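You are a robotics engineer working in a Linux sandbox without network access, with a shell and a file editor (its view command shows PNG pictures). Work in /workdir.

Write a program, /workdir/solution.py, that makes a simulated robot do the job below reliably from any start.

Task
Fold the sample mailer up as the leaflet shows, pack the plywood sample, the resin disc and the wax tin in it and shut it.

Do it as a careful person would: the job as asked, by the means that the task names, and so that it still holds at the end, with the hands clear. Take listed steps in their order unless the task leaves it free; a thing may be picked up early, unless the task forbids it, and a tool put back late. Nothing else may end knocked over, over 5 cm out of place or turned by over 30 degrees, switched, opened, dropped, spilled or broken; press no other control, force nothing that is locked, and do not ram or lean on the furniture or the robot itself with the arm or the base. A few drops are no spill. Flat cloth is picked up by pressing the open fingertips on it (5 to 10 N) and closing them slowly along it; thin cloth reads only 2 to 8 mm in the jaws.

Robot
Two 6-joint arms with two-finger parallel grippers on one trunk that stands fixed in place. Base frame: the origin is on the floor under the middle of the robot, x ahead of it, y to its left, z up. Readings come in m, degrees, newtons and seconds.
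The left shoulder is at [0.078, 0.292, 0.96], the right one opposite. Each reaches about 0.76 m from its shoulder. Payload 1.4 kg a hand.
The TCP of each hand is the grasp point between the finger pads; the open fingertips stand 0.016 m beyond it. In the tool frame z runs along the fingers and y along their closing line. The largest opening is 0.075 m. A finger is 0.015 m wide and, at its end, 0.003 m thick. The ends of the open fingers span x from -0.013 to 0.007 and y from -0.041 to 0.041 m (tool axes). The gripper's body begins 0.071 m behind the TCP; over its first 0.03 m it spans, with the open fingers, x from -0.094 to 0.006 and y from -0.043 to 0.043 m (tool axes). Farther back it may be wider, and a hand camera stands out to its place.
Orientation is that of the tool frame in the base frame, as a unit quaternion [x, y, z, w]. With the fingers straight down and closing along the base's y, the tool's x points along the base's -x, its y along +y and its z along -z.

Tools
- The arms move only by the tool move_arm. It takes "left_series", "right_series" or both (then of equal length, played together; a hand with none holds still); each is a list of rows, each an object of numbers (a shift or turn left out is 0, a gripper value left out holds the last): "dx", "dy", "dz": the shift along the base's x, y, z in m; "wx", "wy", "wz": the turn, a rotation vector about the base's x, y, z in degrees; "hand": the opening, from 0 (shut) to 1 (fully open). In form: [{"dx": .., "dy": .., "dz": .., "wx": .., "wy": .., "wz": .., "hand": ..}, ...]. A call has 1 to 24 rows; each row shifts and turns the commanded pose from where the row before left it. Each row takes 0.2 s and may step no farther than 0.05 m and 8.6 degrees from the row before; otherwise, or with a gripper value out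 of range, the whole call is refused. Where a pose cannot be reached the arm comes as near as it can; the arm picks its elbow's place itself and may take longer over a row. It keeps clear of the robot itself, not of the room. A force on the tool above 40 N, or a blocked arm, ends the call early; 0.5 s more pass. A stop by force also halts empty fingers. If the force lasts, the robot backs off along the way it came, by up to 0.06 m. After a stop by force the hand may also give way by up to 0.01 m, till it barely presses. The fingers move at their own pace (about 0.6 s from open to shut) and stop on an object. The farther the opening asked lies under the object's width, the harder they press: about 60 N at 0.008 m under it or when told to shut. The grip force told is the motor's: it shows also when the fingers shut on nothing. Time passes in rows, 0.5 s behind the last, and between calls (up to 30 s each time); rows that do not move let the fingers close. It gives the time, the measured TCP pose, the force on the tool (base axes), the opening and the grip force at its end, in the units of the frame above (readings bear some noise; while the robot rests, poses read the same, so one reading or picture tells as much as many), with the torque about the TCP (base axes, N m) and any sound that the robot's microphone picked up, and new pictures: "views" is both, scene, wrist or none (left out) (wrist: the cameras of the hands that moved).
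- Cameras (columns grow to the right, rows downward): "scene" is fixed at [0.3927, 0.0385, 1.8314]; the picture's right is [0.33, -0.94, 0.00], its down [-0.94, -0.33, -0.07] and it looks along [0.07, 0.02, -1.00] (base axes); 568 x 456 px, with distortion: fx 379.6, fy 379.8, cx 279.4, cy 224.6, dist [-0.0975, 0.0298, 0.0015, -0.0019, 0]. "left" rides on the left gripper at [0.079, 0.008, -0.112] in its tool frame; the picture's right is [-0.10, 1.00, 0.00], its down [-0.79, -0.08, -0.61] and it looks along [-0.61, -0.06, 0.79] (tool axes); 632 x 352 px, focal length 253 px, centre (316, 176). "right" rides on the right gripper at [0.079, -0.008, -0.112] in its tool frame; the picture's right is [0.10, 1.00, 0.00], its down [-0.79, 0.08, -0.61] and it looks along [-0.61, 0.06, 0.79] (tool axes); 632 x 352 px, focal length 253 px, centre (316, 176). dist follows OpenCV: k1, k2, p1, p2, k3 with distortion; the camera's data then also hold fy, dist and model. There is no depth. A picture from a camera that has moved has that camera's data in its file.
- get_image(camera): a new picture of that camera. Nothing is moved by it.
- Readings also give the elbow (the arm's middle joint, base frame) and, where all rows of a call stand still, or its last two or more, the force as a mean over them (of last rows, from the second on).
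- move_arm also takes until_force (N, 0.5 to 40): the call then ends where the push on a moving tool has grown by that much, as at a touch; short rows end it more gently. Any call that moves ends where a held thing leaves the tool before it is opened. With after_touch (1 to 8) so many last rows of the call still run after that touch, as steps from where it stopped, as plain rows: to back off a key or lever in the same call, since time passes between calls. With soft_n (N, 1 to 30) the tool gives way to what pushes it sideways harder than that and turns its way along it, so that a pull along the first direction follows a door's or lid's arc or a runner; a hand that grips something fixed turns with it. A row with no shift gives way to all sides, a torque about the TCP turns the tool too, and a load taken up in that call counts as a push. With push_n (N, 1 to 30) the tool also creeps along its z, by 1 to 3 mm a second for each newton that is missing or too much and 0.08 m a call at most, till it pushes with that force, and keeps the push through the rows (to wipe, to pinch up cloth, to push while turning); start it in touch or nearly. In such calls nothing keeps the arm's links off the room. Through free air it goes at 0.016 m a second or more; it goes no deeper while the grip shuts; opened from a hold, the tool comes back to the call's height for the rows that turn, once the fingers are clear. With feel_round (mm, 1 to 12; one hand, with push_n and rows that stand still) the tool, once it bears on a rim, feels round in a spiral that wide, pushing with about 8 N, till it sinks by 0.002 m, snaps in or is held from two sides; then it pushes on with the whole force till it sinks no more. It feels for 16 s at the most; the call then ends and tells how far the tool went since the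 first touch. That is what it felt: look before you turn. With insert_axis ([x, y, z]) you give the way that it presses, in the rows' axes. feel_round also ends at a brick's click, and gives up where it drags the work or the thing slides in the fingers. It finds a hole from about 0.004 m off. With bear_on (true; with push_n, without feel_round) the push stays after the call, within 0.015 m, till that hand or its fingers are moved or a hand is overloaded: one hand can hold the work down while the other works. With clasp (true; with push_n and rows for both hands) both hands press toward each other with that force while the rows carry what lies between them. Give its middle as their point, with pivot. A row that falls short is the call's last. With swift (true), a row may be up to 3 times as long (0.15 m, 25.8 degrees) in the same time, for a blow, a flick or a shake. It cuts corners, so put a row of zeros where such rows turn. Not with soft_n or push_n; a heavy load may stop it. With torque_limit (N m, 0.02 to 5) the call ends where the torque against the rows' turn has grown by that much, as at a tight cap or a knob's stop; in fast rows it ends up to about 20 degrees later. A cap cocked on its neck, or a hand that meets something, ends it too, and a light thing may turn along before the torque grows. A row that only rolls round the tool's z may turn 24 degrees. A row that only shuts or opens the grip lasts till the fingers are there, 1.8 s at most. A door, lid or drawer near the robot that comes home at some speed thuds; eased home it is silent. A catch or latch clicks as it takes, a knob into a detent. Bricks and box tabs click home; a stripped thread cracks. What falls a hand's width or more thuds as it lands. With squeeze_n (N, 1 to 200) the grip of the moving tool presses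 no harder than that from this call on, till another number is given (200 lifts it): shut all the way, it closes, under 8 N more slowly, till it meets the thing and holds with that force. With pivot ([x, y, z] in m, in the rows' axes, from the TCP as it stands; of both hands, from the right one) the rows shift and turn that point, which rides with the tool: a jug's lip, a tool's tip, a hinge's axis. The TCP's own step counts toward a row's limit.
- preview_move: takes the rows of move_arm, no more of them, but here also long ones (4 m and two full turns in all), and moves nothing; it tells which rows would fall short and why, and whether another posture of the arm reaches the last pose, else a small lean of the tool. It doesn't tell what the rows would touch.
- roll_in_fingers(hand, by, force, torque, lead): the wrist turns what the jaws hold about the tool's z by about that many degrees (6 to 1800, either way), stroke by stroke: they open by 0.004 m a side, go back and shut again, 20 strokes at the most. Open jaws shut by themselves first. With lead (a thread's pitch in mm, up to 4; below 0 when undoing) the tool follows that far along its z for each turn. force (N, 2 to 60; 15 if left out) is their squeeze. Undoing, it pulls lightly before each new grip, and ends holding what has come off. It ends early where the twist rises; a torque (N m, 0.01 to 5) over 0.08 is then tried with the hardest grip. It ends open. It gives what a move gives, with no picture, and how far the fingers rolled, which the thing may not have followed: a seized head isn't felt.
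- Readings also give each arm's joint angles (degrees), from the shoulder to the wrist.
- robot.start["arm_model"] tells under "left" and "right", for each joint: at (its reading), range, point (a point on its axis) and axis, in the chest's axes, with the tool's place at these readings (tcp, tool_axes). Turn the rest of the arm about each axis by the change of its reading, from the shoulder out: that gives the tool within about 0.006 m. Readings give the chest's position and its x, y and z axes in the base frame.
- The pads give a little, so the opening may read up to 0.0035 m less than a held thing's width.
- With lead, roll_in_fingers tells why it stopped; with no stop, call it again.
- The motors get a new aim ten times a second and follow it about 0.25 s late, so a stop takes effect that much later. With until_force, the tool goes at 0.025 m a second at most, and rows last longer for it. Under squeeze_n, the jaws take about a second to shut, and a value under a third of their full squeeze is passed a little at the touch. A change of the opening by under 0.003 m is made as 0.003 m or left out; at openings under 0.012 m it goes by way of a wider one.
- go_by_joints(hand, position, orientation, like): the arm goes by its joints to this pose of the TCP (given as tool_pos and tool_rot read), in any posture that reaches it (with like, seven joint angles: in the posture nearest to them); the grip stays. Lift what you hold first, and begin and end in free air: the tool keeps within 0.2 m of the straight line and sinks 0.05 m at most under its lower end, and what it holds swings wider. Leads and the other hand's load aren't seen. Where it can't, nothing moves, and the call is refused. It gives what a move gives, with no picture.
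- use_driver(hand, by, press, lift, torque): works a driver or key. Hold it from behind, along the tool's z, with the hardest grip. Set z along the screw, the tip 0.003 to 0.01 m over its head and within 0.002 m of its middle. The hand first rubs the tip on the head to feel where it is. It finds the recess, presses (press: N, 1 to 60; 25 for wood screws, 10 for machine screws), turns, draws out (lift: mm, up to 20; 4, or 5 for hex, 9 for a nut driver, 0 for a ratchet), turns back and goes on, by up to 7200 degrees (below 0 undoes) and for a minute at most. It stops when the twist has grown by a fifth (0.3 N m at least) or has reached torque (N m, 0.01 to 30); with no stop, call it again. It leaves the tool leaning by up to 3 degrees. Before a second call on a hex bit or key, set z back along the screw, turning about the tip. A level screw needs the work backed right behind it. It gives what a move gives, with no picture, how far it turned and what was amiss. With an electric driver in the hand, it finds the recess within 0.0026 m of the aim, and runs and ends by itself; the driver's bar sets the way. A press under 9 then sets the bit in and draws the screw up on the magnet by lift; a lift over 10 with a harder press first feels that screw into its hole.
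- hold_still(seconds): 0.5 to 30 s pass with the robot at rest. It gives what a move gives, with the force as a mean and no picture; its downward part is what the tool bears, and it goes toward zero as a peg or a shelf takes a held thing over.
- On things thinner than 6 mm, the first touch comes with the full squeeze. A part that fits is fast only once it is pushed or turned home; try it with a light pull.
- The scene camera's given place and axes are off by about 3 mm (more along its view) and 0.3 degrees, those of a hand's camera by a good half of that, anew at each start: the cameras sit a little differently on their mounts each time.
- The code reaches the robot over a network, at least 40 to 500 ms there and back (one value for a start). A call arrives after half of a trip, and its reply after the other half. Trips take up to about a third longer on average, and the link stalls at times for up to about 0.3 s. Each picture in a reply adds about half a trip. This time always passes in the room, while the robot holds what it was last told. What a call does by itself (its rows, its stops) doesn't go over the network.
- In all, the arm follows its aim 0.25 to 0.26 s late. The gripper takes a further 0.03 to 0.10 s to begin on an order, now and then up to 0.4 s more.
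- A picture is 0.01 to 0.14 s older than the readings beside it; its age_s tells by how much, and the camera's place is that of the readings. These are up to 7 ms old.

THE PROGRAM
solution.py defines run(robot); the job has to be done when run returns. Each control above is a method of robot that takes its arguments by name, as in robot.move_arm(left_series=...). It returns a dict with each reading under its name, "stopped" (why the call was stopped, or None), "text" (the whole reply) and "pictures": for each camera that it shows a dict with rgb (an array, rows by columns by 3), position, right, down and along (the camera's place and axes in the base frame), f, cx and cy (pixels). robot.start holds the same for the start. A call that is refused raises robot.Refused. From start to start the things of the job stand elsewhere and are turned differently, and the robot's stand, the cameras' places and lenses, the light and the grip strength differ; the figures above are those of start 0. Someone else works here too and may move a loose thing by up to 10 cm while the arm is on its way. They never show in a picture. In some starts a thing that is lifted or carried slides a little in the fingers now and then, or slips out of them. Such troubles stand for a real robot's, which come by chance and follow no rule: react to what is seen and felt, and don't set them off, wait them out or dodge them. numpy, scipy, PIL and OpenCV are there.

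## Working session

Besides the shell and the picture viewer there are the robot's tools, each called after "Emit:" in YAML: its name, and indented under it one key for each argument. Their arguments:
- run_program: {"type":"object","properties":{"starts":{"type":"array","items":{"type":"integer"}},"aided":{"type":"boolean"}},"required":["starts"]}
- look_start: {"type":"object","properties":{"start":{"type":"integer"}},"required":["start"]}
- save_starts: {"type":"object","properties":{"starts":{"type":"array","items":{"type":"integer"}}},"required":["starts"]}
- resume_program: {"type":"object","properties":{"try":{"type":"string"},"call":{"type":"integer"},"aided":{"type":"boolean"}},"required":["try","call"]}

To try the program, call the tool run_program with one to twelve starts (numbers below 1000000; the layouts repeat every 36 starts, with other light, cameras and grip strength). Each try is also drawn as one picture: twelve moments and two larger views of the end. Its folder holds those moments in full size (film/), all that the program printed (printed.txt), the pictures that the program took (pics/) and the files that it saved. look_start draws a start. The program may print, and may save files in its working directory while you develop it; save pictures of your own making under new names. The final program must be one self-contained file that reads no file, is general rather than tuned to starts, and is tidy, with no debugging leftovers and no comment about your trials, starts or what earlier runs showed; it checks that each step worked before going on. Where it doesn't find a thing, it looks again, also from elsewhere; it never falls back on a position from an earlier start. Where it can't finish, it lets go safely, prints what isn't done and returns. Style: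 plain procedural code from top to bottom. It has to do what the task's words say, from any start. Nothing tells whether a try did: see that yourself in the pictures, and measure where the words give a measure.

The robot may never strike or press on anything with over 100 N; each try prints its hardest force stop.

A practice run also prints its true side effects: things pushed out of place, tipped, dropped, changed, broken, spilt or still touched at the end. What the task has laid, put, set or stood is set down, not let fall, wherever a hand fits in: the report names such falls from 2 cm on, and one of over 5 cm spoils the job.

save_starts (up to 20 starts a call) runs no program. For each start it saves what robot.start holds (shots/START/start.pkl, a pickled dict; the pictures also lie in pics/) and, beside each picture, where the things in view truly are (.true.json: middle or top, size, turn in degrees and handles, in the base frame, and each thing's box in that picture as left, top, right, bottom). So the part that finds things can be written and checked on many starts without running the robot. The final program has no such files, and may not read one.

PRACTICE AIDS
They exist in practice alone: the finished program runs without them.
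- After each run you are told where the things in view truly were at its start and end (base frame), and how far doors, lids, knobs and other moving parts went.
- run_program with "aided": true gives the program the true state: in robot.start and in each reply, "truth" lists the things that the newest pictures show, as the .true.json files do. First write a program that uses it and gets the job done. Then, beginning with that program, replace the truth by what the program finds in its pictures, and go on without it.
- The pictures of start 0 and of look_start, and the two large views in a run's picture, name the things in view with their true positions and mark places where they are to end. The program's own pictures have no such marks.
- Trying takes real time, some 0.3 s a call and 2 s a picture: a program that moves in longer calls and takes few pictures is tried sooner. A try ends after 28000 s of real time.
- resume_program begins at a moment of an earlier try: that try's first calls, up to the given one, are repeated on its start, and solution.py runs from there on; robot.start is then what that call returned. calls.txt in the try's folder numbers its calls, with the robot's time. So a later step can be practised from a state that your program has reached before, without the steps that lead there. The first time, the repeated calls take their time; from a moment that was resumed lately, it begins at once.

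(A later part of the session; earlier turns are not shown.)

Emit:
resume_program:
  try: "034_start15"
  call: 51
  aided: true

```text
start 15: the program ran to its end; ended at 140 s after 54 calls; force stops 0; side effects: sample box right side is still touched; picture: runs/035_start15/film.png
truly, at the start (base frame, m): sample mailer middle [0.393, 0.075, 0.741], turned -89.0 degrees; plywood sample middle [0.452, -0.227, 0.749], turned -45.0 degrees; sample mailer inside top [0.397, 0.075, 0.743], turned -89.0 degrees; resin disc middle [0.531, -0.104, 0.748], turned 92.0 degrees; wax tin middle [0.273, 0.337, 0.749], turned 83.0 degrees; sample mailer right front ear middle [0.32, -0.041, 0.741], turned to -0.0 degrees (shut 90.0, open 0.0); sample mailer left front ear middle [0.318, 0.189, 0.741], turned to -0.0 degrees (shut 90.0, open 0.0); sample mailer left outer wall middle [0.392, 0.202, 0.741], turned to -0.0 degrees (shut 90.0, open 0.0); sample mailer right outer wall middle [0.394, -0.053, 0.741], turned to -0.0 degrees (shut 90.0, open 0.0); sample mailer right wall top middle [0.395, -0.085, 0.741], turned to -0.0 degrees (shut 90.0, open 0.0); sample mailer left wall top middle [0.392, 0.235, 0.741], turned to -0.0 degrees (shut 90.0, open 0.0); sample mailer right inner wall middle [0.395, -0.116, 0.741], turned to -0.0 degrees (shut 90.0, open 0.0); sample mailer front wall middle [0.318, 0.074, 0.741], turned to 0.0 degrees (shut 90.0, open 0.0); sample mailer left inner wall middle [0.391, 0.266, 0.741], turned to -0.0 degrees (shut 90.0, open 0.0); sample mailer left back ear middle [0.466, 0.191, 0.741], turned to 0.0 degrees (shut 90.0, open 0.0); sample mailer back wall middle [0.469, 0.076, 0.741], turned to -0.0 degrees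 (shut 90.0, open 0.0)
truly, at the end (base frame, m): sample mailer middle [0.394, 0.089, 0.742], turned -90.0 degrees; plywood sample middle [0.452, -0.227, 0.749], turned -45.0 degrees; sample mailer inside top [0.398, 0.089, 0.743], turned -90.0 degrees; resin disc middle [0.531, -0.104, 0.748], turned 92.0 degrees; wax tin middle [0.273, 0.337, 0.749], turned 83.0 degrees; sample mailer right wall top middle [0.394, -0.071, 0.741], turned to 2.7 degrees (shut 90.0, open 0.0); sample mailer right inner wall middle [0.394, -0.102, 0.743], turned to -0.0 degrees (shut 90.0, open 0.0); sample mailer right outer wall middle [0.394, -0.038, 0.741], turned to -0.2 degrees (shut 90.0, open 0.0); sample mailer right back ear middle [0.446, -0.026, 0.768], turned to -1.1 degrees (shut 90.0, open 0.0); sample mailer right front ear middle [0.342, -0.026, 0.769], turned to -0.8 degrees (shut 90.0, open 0.0); sample mailer right lid wing middle [0.459, -0.019, 0.842], turned to 0.1 degrees (shut 90.0, open 0.0); sample mailer left lid wing middle [0.45, 0.195, 0.844], turned to 26.7 degrees (shut 90.0, open 0.0); sample mailer tuck flap middle [0.47, 0.089, 0.912], turned to 1.0 degrees (shut 90.0, open 0.0); sample mailer back wall middle [0.446, 0.089, 0.77], turned to 78.9 degrees (shut 90.0, open 0.0); sample mailer left back ear middle [0.446, 0.204, 0.768], turned to -1.1 degrees (shut 90.0, open 0.0); sample mailer lid middle [0.459, 0.089, 0.843], turned to 1.4 degrees (shut 90.0, open 0.0)
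truly, parts that move: sample mailer right front ear turns from 90 (shut) to 0 (open) degrees: -0 at the start, -9 to -0 on the way, -0.8 at the end; sample mailer left front ear turns from 90 (shut) to 0 (open) degrees: -0 at the start, -9 to 0.4 on the way, -0.9 at the end; sample mailer left outer wall turns from 90 (shut) to 0 (open) degrees: -0 at the start, -0 to 3.4 on the way, 0 at the end; sample mailer right outer wall turns from 90 (shut) to 0 (open) degrees: -0 at the start, -0.2 to 3.5 on the way, -0.2 at the end; sample mailer right wall top turns from 90 (shut) to 0 (open) degrees: -0 at the start, -0 to 2.7 on the way, 2.7 at the end; sample mailer left wall top turns from 90 (shut) to 0 (open) degrees: -0 at the start, -0 to -0 on the way, -0 at the end; sample mailer right inner wall turns from 90 (shut) to 0 (open) degrees: -0 at the start, -0 to -0 on the way, -0 at the end; sample mailer front wall turns from 90 (shut) to 0 (open) degrees: 0 at the start, 0 to 139.1 on the way, 79.4 at the end
96 held R [44.6 21.4  0.2] F[-4.6 -8.7 28.3] o0 L [ 37.4 -12.   32. ] F[-5.9  2.8  8.6] o0 front=139.1 back=40.0 LFE=-9.0 RFE=-9.0 M[401.  77. 741.] -93 t0
#81 105s/209 front up R [46.5 19.4  0.3] F[-5.3 -9.7 30.5] o0 L [  94.2 -100.8   89.7] F[ 3.3 -1.  -1.3] o0 front=81.2 back=40.0 lid=0.8 LFE=-0.9 RFE=-0.9 M[401.  77. 741.] -93 t0
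   est  [400.4  78.9 -92.7] front=81~1 back=42~1 LW=30~4
   checkpoint 81
#85 113s/228 hold R [146.6  24.4  -0.9] F[  0.  -10.5  23. ] o0 front=81.1 back=39.4 LFE=-0.9 RFE=-0.9 RT=1.6 M[402.  81. 742.] -93 t0
#86 119s/242 before L [ 64.2 200.   79. ] F[ 4.3  1.4 -0.9] o0 back=39.4 lid=0.8 LW=31.3 RFE=-0.9 RO=0.9 RT=1.9 M[402.  85. 744.] -93 t1
#88 120s/246 miss [-1.1 -0.9  2.8] lead [-0.9 -0.8  2.2] L [ 65.  164.4 123.7] F[10.2  0.4 -1.9] o0 back=51.7 lid=1.8 LW=31.3 RFE=-0.9 RO=3.1 RT=2.0 M[402.  85. 747.] -93 t3
#90 122s/254 miss [-1.3 -0.7 -0.1] lead [-1.9 -1.4  2.1] L [ 64.8 101.1 162.2] F[ 0.9  0.3 -2.6] o0 back=72.2 lid=4.9 LW=31.2 RFE=-0.9 RBE=-1.5 RO=2.9 RT=2.7 M[402.  85. 749.] -93 t4
#92 123s/261 miss [-1.9 -0.2 -1.3] lead [-3.5 -1.5  1.1] L [ 64.2  36.8 170.8] F[-3.1  0.5 -0.6] o0 back=90.4 lid=6.5 flap=0.3 LW=31.2 RFE=-0.9 RBE=-1.3 RO=2.7 RT=2.7 M[398.  87. 747.] -92 t3
#94 125s/267 miss [-0.4  2.5 -2.1] lead [-3.8  0.5 -0.6] L [ 61.4 -16.4 159.6] F[8.  0.7 0.8] o0 lid=6.7 flap=0.3 LFE=-0.9 LW=31.2 RFE=-0.9 RBE=-1.3 RT=2.7 M[394.  88. 742.] -90 t0
#96 127s/274 miss [1.9 1.5 0.1] lead [-2.3  1.7 -0.5] L [ 62.3 -60.1 133.2] F[ 5.6  0.7 -1.1] o0 front=81.1 lid=6.7 flap=0.3 LFE=-0.9 LW=31.2 RFE=-0.9 RBE=-1.3 RT=2.7 M[394.  88. 742.] -90 t0
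#98 128s/278 miss [ 1.4  1.5 -0.7] lead [-1.1  2.9 -1.1] L [ 62.3 -85.1 108.7] F[ 5.4 -1.2  0.4] o0 front=81.1 lid=8.4 flap=0.3 LFE=-0.9 LW=31.2 RFE=-0.9 RBE=-1.4 RT=2.7 M[394.  88. 742.] -90 t0
#100 129s/284 miss [ 0.1  1.3 -1.4] lead [-1.1  4.  -2.2] L [ 62.4 -94.5  95. ] F[-2.6 -0.4  2.6] o0 front=80.1 lid=13.8 flap=1.0 LFE=-0.9 LW=26.9 RFE=-0.9 RBE=-3.3 RT=2.7 M[394.  88. 742.] -90 t0
#101 134s/296 held R [138.1  24.   -2. ] F[ -1.4 -11.2  27.4] o0 L [ 62.6 -95.1  94.7] F[-0.7 -0.2  2.2] o0 front=79.4 lid=12.7 flap=1.0 LFE=-0.9 LW=26.7 RFE=-0.9 RBE=-5.2 RT=2.7 M[394.  89. 742.] -90 t0
   pic 105 left 0.0
#105 139s/315 back up R [149.1  24.4  -2.1] F[ -1.3 -13.   27.6] o0 L [137.5 135.6 154.6] F[-8.7 -1.5 -1.3] o0 back=78.9 lid=1.4 flap=1.0 LBE=-1.1 LW=26.7 RFE=-0.8 RBE=-1.1 RT=2.7 M[394.  89. 742.] -90 t0
   est  [393.2  89.4 -90. ] front=81~1 back=79~2 LW=29~3
   checkpoint 105
```

```bash
cd /workdir && ls && wc -l src/*.py
```

```text
__pycache__
build.sh
chk.py
d1.py
d2.py
d3.py
d4.py
d5.py
d6.py
dev.py
exp.py
fit0.py
fit1.py
geo.py
k1.py
k2.py
k3.py
lib0.py
mock.py
mont.py
pics
runs
shots
slide_draft.py
solution.py
src
start0
t1.py
top.py
util.py
v
  160 src/a_model.py
  290 src/b_see.py
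  173 src/c_move.py
   61 src/f_fold.py
   56 src/z_debug.py
  740 total
```

```bash
cd /workdir && cat src/a_model.py src/b_see.py
```

```text
import cv2
import numpy as np
from scipy.spatial.transform import Rotation

# Lengths are in mm and angles in degrees. The mailer's own frame has its origin on the table under the middle of
# the bottom panel, x along the box (left end negative), y towards the lid and z up.
TABLE = 740.0
CARD = 2.6
HANDS = ("left", "right")
SIDE = {"left": 1, "right": -1}
OTHER = {"left": "right", "right": "left"}
DOWN = np.diag([-1.0, 1.0, -1.0])
TIP = np.array([1.0, 0.0, 14.0])
FINGER_END = np.array([[x, y, z] for z, xs, ys in ((14, (-5, 7), (0, 2.3)), (-12, (-25.6, 7.7), (0, 6.4)))
                       for x in xs for y in ys])
RANGE = np.array([[-148, 173], [-88, 118], [16, 175], [-88, 88], [2, 178], [-118, 118]], float)
S = {}


class Trouble(Exception):
    pass


def turn(vector):
    """Rotation matrix of a rotation vector."""
    angle = np.radians(np.sqrt(np.dot(vector, vector)))
    if angle < 1e-9:
        return np.eye(3)
    x, y, z = np.radians(vector) / angle
    k = np.array([[0, -z, y], [z, 0, -x], [-y, x, 0]])
    return np.eye(3) + np.sin(angle) * k + (1 - np.cos(angle)) * k @ k


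def turn_between(a, b):
    return np.degrees(Rotation.from_matrix(b @ a.T).as_rotvec())


def wrap(angle):
    return (angle + 180) % 360 - 180


def sin(angle):
    return np.sin(np.radians(angle))


def cos(angle):
    return np.cos(np.radians(angle))


# ---------------------------------------------------------------- the arms

def forward(hand, q):
    """TCP position, tool axes, and a point and the axis of each joint."""
    s = SIDE[hand]
    points = np.array([[60, 0, 919], [80, 0, 960], [80, 0, 1224], [325, 0, 1284], [325, 0, 1210], [325, 0, 1175],
                       [281, 0, 1043.7]]) + [0, 300 * s, 0]
    axes = np.array([[0, 0, -s], [0, 1, 0], [0, 1, 0], [0, 1, 0], [s, 0, 0], [0, 0, s]], float)
    tool = DOWN
    for j, angle in enumerate(q - np.array([0, 0, 90, 90, 90, 0])):
        r = turn(axes[j] * angle)
        points[j + 1:] = points[j] + (points[j + 1:] - points[j]) @ r.T
        axes[j + 1:] = axes[j + 1:] @ r.T
        tool = r @ tool
    return points[6], tool, points[:6], axes


def inverse(hand, position, tool):
    """Joint angles for a TCP pose; the elbow comes out under its range where the pose is too far away."""
    s = SIDE[hand]
    wrist = position - tool @ [44, 0, 166.3] - [60, 300 * s, 960]
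    bearing = np.degrees(np.arctan2(wrist[1], wrist[0]))
    pitch, lean, roll = Rotation.from_matrix(turn([0, 0, -bearing]) @ tool @ DOWN).as_euler("YXZ", degrees=True)
    out, up = np.hypot(wrist[0], wrist[1]) + 74 * sin(pitch) - 20, wrist[2] + 74 * cos(pitch)
    bend = np.degrees(np.arccos(np.clip((out ** 2 + up ** 2 - 264 ** 2 - 252.24 ** 2) / (2 * 264 * 252.24), -1, 1)))
    shoulder = np.degrees(np.arctan2(out, up) - np.arctan2(252.24 * sin(bend), 264 + 252.24 * cos(bend)))
    elbow = bend + 13.76
    return np.array([-s * bearing, shoulder, elbow, 180 + pitch - shoulder - elbow, 90 + s * lean, s * roll])


def hand_hulls(opening):
    """Convex pieces of the gripper, in the tool frame."""
    sections = [(14, -5, 2.3), (-12, -25.6, 6.4), (-60, -60, 24), (-71, -80, 24)]
    pieces = [np.array([[x, y, z] for x in (-94, 6) for y in (-45, 45) for z in (-71, -101)], float)]
    for s in (1, -1):
        for pair in (sections[:2], sections[1:]):
            pieces.append(np.array([[x, s * (opening / 2 + y), z] for z, back, thick in pair
                                    for x in (back, 6) for y in (0, thick)], float))
    return pieces


# ---------------------------------------------------------------- the mailer

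def die_cut():
    """Each panel's parent, a point and the axis of its crease, and its outline when flat."""
    notch = [(-11 * cos(a), -104 + 11 * sin(a)) for a in range(0, 181, 30)]
    panels = {
        "bottom": (None, None, None, [(-98.2, -46.5), (98.2, -46.5), (98.2, 46.5), (-98.2, 46.5)]),
        "front": ("bottom", (0, -46.5), (-1, 0), [(-94.8, -104), *notch, (94.8, -104), (94.8, -46.5), (-94.8, -46.5)]),
        "back": ("bottom", (0, 46.5), (1, 0), [(-94.8, 46.5), (94.8, 46.5), (94.8, 104.5), (-94.8, 104.5)]),
        "lid": ("back", (0, 104.5), (1, 0), [(-87, 104.5), (87, 104.5), (87, 194.3), (-87, 194.3)]),
        "flap": ("lid", (0, 194.3), (1, 0), [(-81, 194.3), (81, 194.3), (81, 226), (78, 236), (71, 243), (61, 246),
                                             (-61, 246), (-71, 243), (-78, 236), (-81, 226)])}
    ear = [(94.8, 50), (135.5, 50), (135.5, 87), (112, 102), (94.8, 102)]
    wing = [(87, 107), (100, 112), (113, 121), (126, 135), (135.5, 150), (135.5, 171), (87, 187)]
    for hand in HANDS:
        s = -SIDE[hand]
        for name, parent, crease, outline in [
                ("front ear", "front", 94.8, [(x, -y) for x, y in ear[::-1]]),
                ("back ear", "back", 94.8, ear),
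                ("wing", "lid", 87, wing),
                ("outer", "bottom", 98.2, [(98.2, -47.5), (156.2, -47.5), (156.2, 47.5), (98.2, 47.5)]),
                ("top", hand + " outer", 156.2, [(156.2, -44), (163.1, -44), (163.1, 44), (156.2, 44)]),
                ("inner", hand + " top", 163.1, [(163.1, -43.5), (219, -41), (219, 41), (163.1, 43.5)])]:
            panels[hand + " " + name] = (parent, (s * crease, 0), (0, -s), [(s * x, y) for x, y in outline[::s]])
    return {name: (parent, point and np.array([*point, CARD / 2]), axis and np.array([*axis, 0.0]),
                   np.array([[x, y, CARD / 2] for x, y in outline]))
            for name, (parent, point, axis, outline) in panels.items()}


PANELS = die_cut()
CREASES = list(PANELS)[1:]


def panel_frames(angles):
    """For each panel the turn and shift that take it from flat to folded, in the mailer's frame."""
    frames = {"bottom": (np.eye(3), np.zeros(3))}
    for name in CREASES:
        parent, point, axis, _ = PANELS[name]
        r, (above, shift) = turn(axis * angles.get(name, 0.0)), frames[parent]
        frames[name] = (above @ r, above @ (point - r @ point) + shift)
    return frames


def edge_samples():
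    """Points along all panels' edges, the outward direction at each, and the panel's number."""
    points, normals, owners = [], [], []
    for k, (_, _, _, outline) in enumerate(PANELS.values()):
        for a, b in zip(outline, np.roll(outline, -1, 0)):
            length = np.linalg.norm(b - a)
            count = max(1, int(length / 4))
            for i in range(count):
                points.append(a + (b - a) * (i + 0.5) / count)
                normals.append(np.array([b[1] - a[1], a[0] - b[0], 0]) / length)
                owners.append(k)
    return np.array(points), np.array(normals), np.array(owners)


def carried_by(crease):
    """Which panels move when this crease is bent."""
    names = {crease}
    for name in CREASES:
        if PANELS[name][0] in names:
            names.add(name)
    return np.array([name in names for name in PANELS])


EDGE, EDGE_NORMAL, EDGE_PANEL = edge_samples()
CARRIED = np.array([carried_by(name)[EDGE_PANEL] for name in CREASES])


# ---------------------------------------------------------------- seeing
# One state vector, with its covariance, holds the mailer's pose and creases, the offsets of each arm's joints, the
# errors of the cameras' mounts, and the play that is new in each picture. Every picture refines it.

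POSE = slice(0, 3)
FOLDS = slice(3, 19)
OFFSETS = {"left": slice(19, 25), "right": slice(25, 31)}
MOUNT = {"left": slice(31, 37), "right": slice(37, 43), "scene": slice(43, 49)}
PLAY = slice(49, 55)


def start_state():
    spread = np.zeros(55)
    spread[POSE], spread[FOLDS], spread[PLAY] = (10, 10, 3), 0.3, (0.3, 0.3, 0.3, 0.6, 0.6, 0.6)
    spread[MOUNT["scene"]] = 0.3, 0.3, 0.3, 3, 3, 4
    for hand in HANDS:
        spread[OFFSETS[hand]] = 0.5, 0.5, 0.7, 2, 2, 2.5
        spread[MOUNT[hand]] = 0.2, 0.2, 0.2, 1.6, 1.6, 1.6
    S.update(x=np.zeros(55), cov=np.diag(spread ** 2), grey={})


def folds():
    return dict(zip(CREASES, S["x"][FOLDS]))


def reset(index, value, spread):
    S["x"][index] = value
    S["cov"][index, :] = S["cov"][:, index] = 0
    S["cov"][index, index] = spread ** 2


def expect(angles, spread):
    """Says where creases should stand now, and how sure that is."""
    for name, angle in angles.items():
        reset(FOLDS.start + CREASES.index(name), angle, spread)


def may_have_slid(distance, angle):
    S["cov"][POSE, POSE] += np.diag([distance, distance, angle]) ** 2


def mailer_frame():
    x, y, yaw = S["x"][POSE]
    return turn([0, 0, yaw]), np.array([x, y, TABLE])


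def joints(hand):
    return np.delete(np.array(S["reply"][hand + "_joint angles"], float), 2)


def read_pose(hand):
    reply = S["reply"]
    return np.array(reply[hand + "_tool_pos"]) * 1000, Rotation.from_quat(reply[hand + "_tool_rot"]).as_matrix()


def true_arm(hand):
    """The arm as it truly stands: its reading, put right by the joints' offsets."""
    position, tool = read_pose(hand)
    plain, plain_tool, _, _ = forward(hand, joints(hand))
    true, true_tool, points, axes = forward(hand, joints(hand) + S["x"][OFFSETS[hand]])
    return position + true - plain, true_tool @ plain_tool.T @ tool, points, axes


def camera(name, picture):
    """Where the camera truly is, and the twists (state index, axis, point) by which the state moves it."""
    axes = np.array([picture["right"], picture["down"], picture["along"]], float).T
    place, mount, twists = np.array(picture["position"]) * 1000, S["x"][MOUNT[name]], []
    if name in HANDS:
        position, tool = read_pose(name)
        true, true_tool, points, joint_axes = true_arm(name)
        play = S["x"][PLAY]
        r = turn(play[:3]) @ true_tool @ tool.T
        place, axes = true + play[3:] + r @ (place - position), r @ axes
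        twists += [(OFFSETS[name].start + j, joint_axes[j], points[j]) for j in range(6)]
        twists += [(PLAY.start + j, np.eye(3)[j % 3], true if j < 3 else None) for j in range(6)]
    twists += [(MOUNT[name].start + j, axes[:, j % 3], place if j < 3 else None) for j in range(6)]
    return {"place": place + axes @ mount[3:], "axes": axes @ turn(mount[:3]), "twists": twists,
            "f": np.array([picture["f"], picture.get("fy", picture["f"])]),
            "centre": np.array([picture["cx"], picture["cy"]]), "dist": picture.get("dist"),
            "shape": picture["rgb"].shape[:2]}


def project(cam, points):
    local = (points - cam["place"]) @ cam["axes"]
    flat = local[..., :2] / np.maximum(local[..., 2:], 5.0)
    if cam["dist"] is not None:
        k1, k2, p1, p2, k3 = cam["dist"]
        x, y = flat[..., 0], flat[..., 1]
        r2 = np.minimum(x * x + y * y, 1.6)
        gain = 1 + k1 * r2 + k2 * r2 ** 2 + k3 * r2 ** 3
        flat = np.stack([x * gain + 2 * p1 * x * y + p2 * (r2 + 2 * x * x),
                         y * gain + p1 * (r2 + 2 * y * y) + 2 * p2 * x * y], -1)
    return flat * cam["f"] + cam["centre"]


def sample(image, pixels):
    pixels = np.clip(pixels, -9000, 9000).astype(np.float32)
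    return cv2.remap(image, pixels[..., 0], pixels[..., 1], cv2.INTER_LINEAR, borderValue=np.nan)


def paint(mask, cam, points, convex=True):
    """Fills the picture of a polygon, or of a convex body, as far as it lies before the camera."""
    depth = (points - cam["place"]) @ cam["axes"][:, 2] - 10
    kept = []
    for i in range(len(points)):
        if depth[i] >= 0:
            kept.append(points[i])
        for j in range(i) if convex else [(i + 1) % len(points)]:
            if depth[i] * depth[j] < 0:
                kept.append(points[i] + (points[j] - points[i]) * depth[i] / (depth[i] - depth[j]))
    if len(kept) > 2:
        pixels = np.round(np.clip(project(cam, np.array(kept)), -20000, 20000) * 4).astype(np.int32)
        cv2.fillPoly(mask, [cv2.convexHull(pixels) if convex else pixels], 1, shift=2)


def robot_mask(name, cam):
    """The pixels that the robot's own arms may cover."""
    mask = np.zeros(cam["shape"], np.uint8)
    ball = np.array([[x, y, z] for x in (-1, 0, 1) for y in (-1, 0, 1) for z in (-1, 0, 1) if (x + y + z) % 2], float)
    ball /= np.linalg.norm(ball, axis=1)[:, None]
    for hand in HANDS:
        position, tool, points, _ = true_arm(hand)
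        for piece in hand_hulls(S["reply"][hand + "_opening"] * 1000):
            paint(mask, cam, position + (piece + (hand != name) * 3 * np.sign(piece - piece.mean(0))) @ tool.T)
        if hand != name:
            rods = [(points[1], points[2], 55), (points[2], points[3], 55), (points[3], points[4], 70),
                    (points[4], position + tool @ [-44, 0, -110], 50),
                    (position + tool @ [0, 0, -125], position + tool @ [85, 0, -118], 22)]
            for a, b, radius in rods:
                paint(mask, cam, np.vstack([a + radius * ball, b + radius * ball]))
    if name in HANDS:
        mask[255:, 170:470] = 1
    else:
        paint(mask, cam, np.array([[x, y, z] for x in (-130, 125) for y in (-400, 400) for z in (860, 920)], float))
    return cv2.dilate(mask, np.ones((9, 9) if name in HANDS else (3, 3))) > 0


def tint(rgb):
    """How much redder than blue each pixel is: the same in light and in shade."""
    soft = cv2.GaussianBlur(rgb.astype(np.float32), (0, 0), 0.7)
    return np.log((soft[..., 0] + 2) / (soft[..., 2] + 2)), soft.max(-1)


def card_map(name, rgb, hidden):
    """1 on card, 0 on the grey table, NaN behind the robot."""
    colour, light = tint(rgb)
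    if name not in S["grey"]:
        counts = np.histogram(colour[~hidden & (light > 50)], np.arange(-0.4, 1.4, 0.01))[0].astype(float)
        counts = cv2.GaussianBlur(counts[None], (0, 0), 2.5)[0]
        S["grey"][name] = -0.395 + 0.01 * np.argmax(counts[:-38] * counts[38:])
    card = np.clip((colour - S["grey"][name]) / 0.38, 0, 1).astype(np.float32)
    card[light < 18] = 0
    card[hidden] = np.nan
    return card


def outline(cam):
    """The points of the mailer's outline in this view: places, pixels, outward directions, sample numbers."""
    r, origin = mailer_frame()
    frames = [(r @ a, r @ b + origin) for a, b in panel_frames(folds()).values()]
    mask = np.zeros(cam["shape"], np.uint8)
    for (a, b), (_, _, _, corners) in zip(frames, PANELS.values()):
        for face in (-CARD / 2, CARD / 2):
            paint(mask, cam, (corners + [0, 0, face]) @ a.T + b, convex=False)
    turns, shifts = np.array([a for a, _ in frames])[EDGE_PANEL], np.array([b for _, b in frames])[EDGE_PANEL]
    points = np.einsum("nij,nj->ni", turns, EDGE) + shifts
    outward, face = np.einsum("nij,nj->ni", turns, EDGE_NORMAL), turns[:, :, 2]
    pixels = project(cam, points)
    along = project(cam, points + np.cross(face, outward)) - pixels
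    stride = np.linalg.norm(along, axis=1) + 1e-9
    normals = np.c_[along[:, 1], -along[:, 0]] / stride[:, None]
    normals *= np.sign(((project(cam, points + outward) - pixels) * normals).sum(1))[:, None]
    points = points + face * CARD / 2 * np.sign(((project(cam, points + face) - pixels) * normals).sum(1))[:, None]
    pixels = project(cam, points)
    beyond = sample(mask.astype(np.float32), pixels[:, None] + normals[:, None] * np.array([2.5, 5])[:, None])
    seen = np.flatnonzero((beyond.max(1) < 0.3) & ((points - cam["place"]) @ cam["axes"][:, 2] > 25) & (stride > 0.1))
    return points[seen], pixels[seen], normals[seen], seen


def slopes(cam, points, pixels, normals, seen):
    """How far each outline point moves along its direction, in pixels, for each element of the state."""
    gradient = np.stack([((project(cam, points + 0.1 * e) - pixels) * normals).sum(1) / 0.1 for e in np.eye(3)], 1)
    r, origin = mailer_frame()
    frames = panel_frames(folds())
    table = np.zeros((len(points), len(S["x"])))
    table[:, :2] = gradient[:, :2]
    table[:, 2] = np.radians(np.cross(points - origin, gradient)[:, 2])
    for k, name in enumerate(CREASES):
        (a, b), (_, point, axis, _) = frames[name], PANELS[name]
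        lever = points - origin - r @ (a @ point + b)
        table[:, FOLDS.start + k] = np.radians(np.cross(lever, gradient) @ (r @ a @ axis)) * CARRIED[k, seen]
    for index, axis, point in cam["twists"]:
        table[:, index] = -(gradient @ axis if point is None else np.radians(np.cross(points - point, gradient) @ axis))
    return table


def find_edges(card, pixels, normals, reach):
    """The nearest step from card to no card along each direction, within reach: its distance and strength."""
    steps = np.arange(-reach.max() - 2, reach.max() + 2.1, 0.5)
    profile = sample(card, pixels[:, None] + steps[None, :, None] * normals[:, None])
    drop, steps = np.nan_to_num(profile[:, :-8] - profile[:, 8:]), steps[4:-4]
    best = (drop * (abs(steps) <= reach[:, None]) * (1 - 0.3 * abs(steps) / reach[:, None])).argmax(1)
    strength = drop[np.arange(len(best)), best] * (abs(steps[best]) <= reach)
    weight = np.clip(drop - 0.6 * strength[:, None], 0, 1) * (abs(np.arange(len(steps)) - best[:, None]) < 7)
    return (weight * steps).sum(1) / (weight.sum(1) + 1e-9), strength


def refine(name, picture, card, prior, reaches):
    """Fits the state to the picture's edges. Returns the information matrix and the matched share and count."""
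    inverse_cov = np.linalg.inv(S["cov"])
    information, share, count = inverse_cov, 0.0, 0
    for limit in reaches:
        cam = camera(name, picture)
        points, pixels, normals, seen = outline(cam)
        if len(seen) < 8:
            return inverse_cov, 0.0, 0
        table = slopes(cam, points, pixels, normals, seen)
        reach = np.clip(2.5 * np.sqrt(((table @ S["cov"]) * table).sum(1)) + 2, 3, limit)
        gap, strength = find_edges(card, pixels, normals, reach)
        found, step = strength > 0.35, np.zeros(len(prior))
        for _ in range(4):
            weight = found * 0.3 / (1 + ((gap - table @ step) / np.maximum(0.8, reach / 4)) ** 2)
            information = inverse_cov + table.T @ (table * weight[:, None])
            step = np.linalg.solve(information, table.T @ (weight * gap) + inverse_cov @ (prior - S["x"]))
        S["x"] = S["x"] + step
        visible = np.isfinite(sample(card, pixels[:, None] + normals[:, None] * np.array([-3, 3])[:, None]).sum(1))
        count = int((found & (abs(gap - table @ step) < 1.8)).sum())
        share = count / max(1, visible.sum())
    return information, share, count


def rough_aim(name, picture, card):
    """A first guess at a wrist's offsets, from a search for the turn that puts card inside the outline."""
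    cam = camera(name, picture)
    points, pixels, normals, seen = outline(cam)
    table = slopes(cam, points, pixels, normals, seen)[:, OFFSETS[name]][:, 3:]
    guesses = np.stack(np.meshgrid(*[np.arange(-7, 7.1, 1.0)] * 3), -1).reshape(-1, 3)
    moved = pixels + (guesses @ table.T)[..., None] * normals
    score = np.nansum(sample(card, moved - 6 * normals) - sample(card, moved + 6 * normals), 1)
    S["x"][OFFSETS[name]][3:] += guesses[np.argmax(score - 0.2 * (guesses ** 2).sum(1))]


def sight_fingers(hand, picture):
    """Finds how the camera sits on its mount, from where the open fingers show in its picture."""
    dark = -np.log(cv2.GaussianBlur(picture["rgb"].astype(np.float32).mean(2), (0, 0), 0.6) + 8)
    position, tool, _, _ = true_arm(hand)
    shift = S["x"][MOUNT[hand]][3:]
    for reach in (10.0, 7.0, 4.0, 3.0, 2.0):
        cam, points, normals = camera(hand, picture), [], []
        for side in (1, -1):
            corners = position + (FINGER_END + [0, S["reply"][hand + "_opening"] * 500, 0]) * [1, side, 1] @ tool.T
            pixels = project(cam, corners)
            ring = cv2.convexHull(pixels.astype(np.float32), returnPoints=False)[:, 0]
            for i, j in zip(ring, np.roll(ring, -1)):
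                run, length = pixels[j] - pixels[i], np.linalg.norm(pixels[j] - pixels[i])
                count = max(1, int(length / 3)) if min(i, j) < 4 else 0
                points += [corners[i] + (corners[j] - corners[i]) * (k + 0.5) / count for k in range(count)]
                normals += [np.array([run[1], -run[0]]) / length] * count
        points, normals = np.array(points), np.array(normals)
        pixels = project(cam, points)
        table = np.stack([((project(cam, points - axis) - pixels) * normals).sum(1) for axis in cam["axes"].T], 1)
        gap, strength = find_edges(dark, pixels, normals, np.full(len(points), reach))
        weight = (strength > 0.15) / (1 + (gap / (reach / 2)) ** 2)
        shift += np.linalg.solve(table.T @ (table * weight[:, None]) + 0.2 * np.eye(3),
                                 table.T @ (weight * gap) - 0.2 * shift)
    for j in range(3):
        reset(MOUNT[hand].start + 3 + j, shift[j], 0.5 if weight.mean() > 0.5 else 1.6)


def use_picture(name, picture):
    """Refines the state from one picture; says which share of the outline in view lay where it should."""
    first = name not in S["grey"]
    for j, spread in enumerate((0.3, 0.3, 0.3, 0.6, 0.6, 0.6)):
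        reset(PLAY.start + j, 0.0, spread)
    if first and name in HANDS:
        sight_fingers(name, picture)
    card = card_map(name, picture["rgb"], robot_mask(name, camera(name, picture)))
    prior = S["x"].copy()
    if first and name in HANDS:
        rough_aim(name, picture, card)
    information, share, count = refine(name, picture, card, prior, (24, 18, 13, 9, 6, 4, 3, 3))
    if share < 0.5 or count < 20:
        S["x"] = prior
        if first:
            del S["grey"][name]
        return 0.0
    S["cov"] = np.linalg.inv(information)
    return share
```

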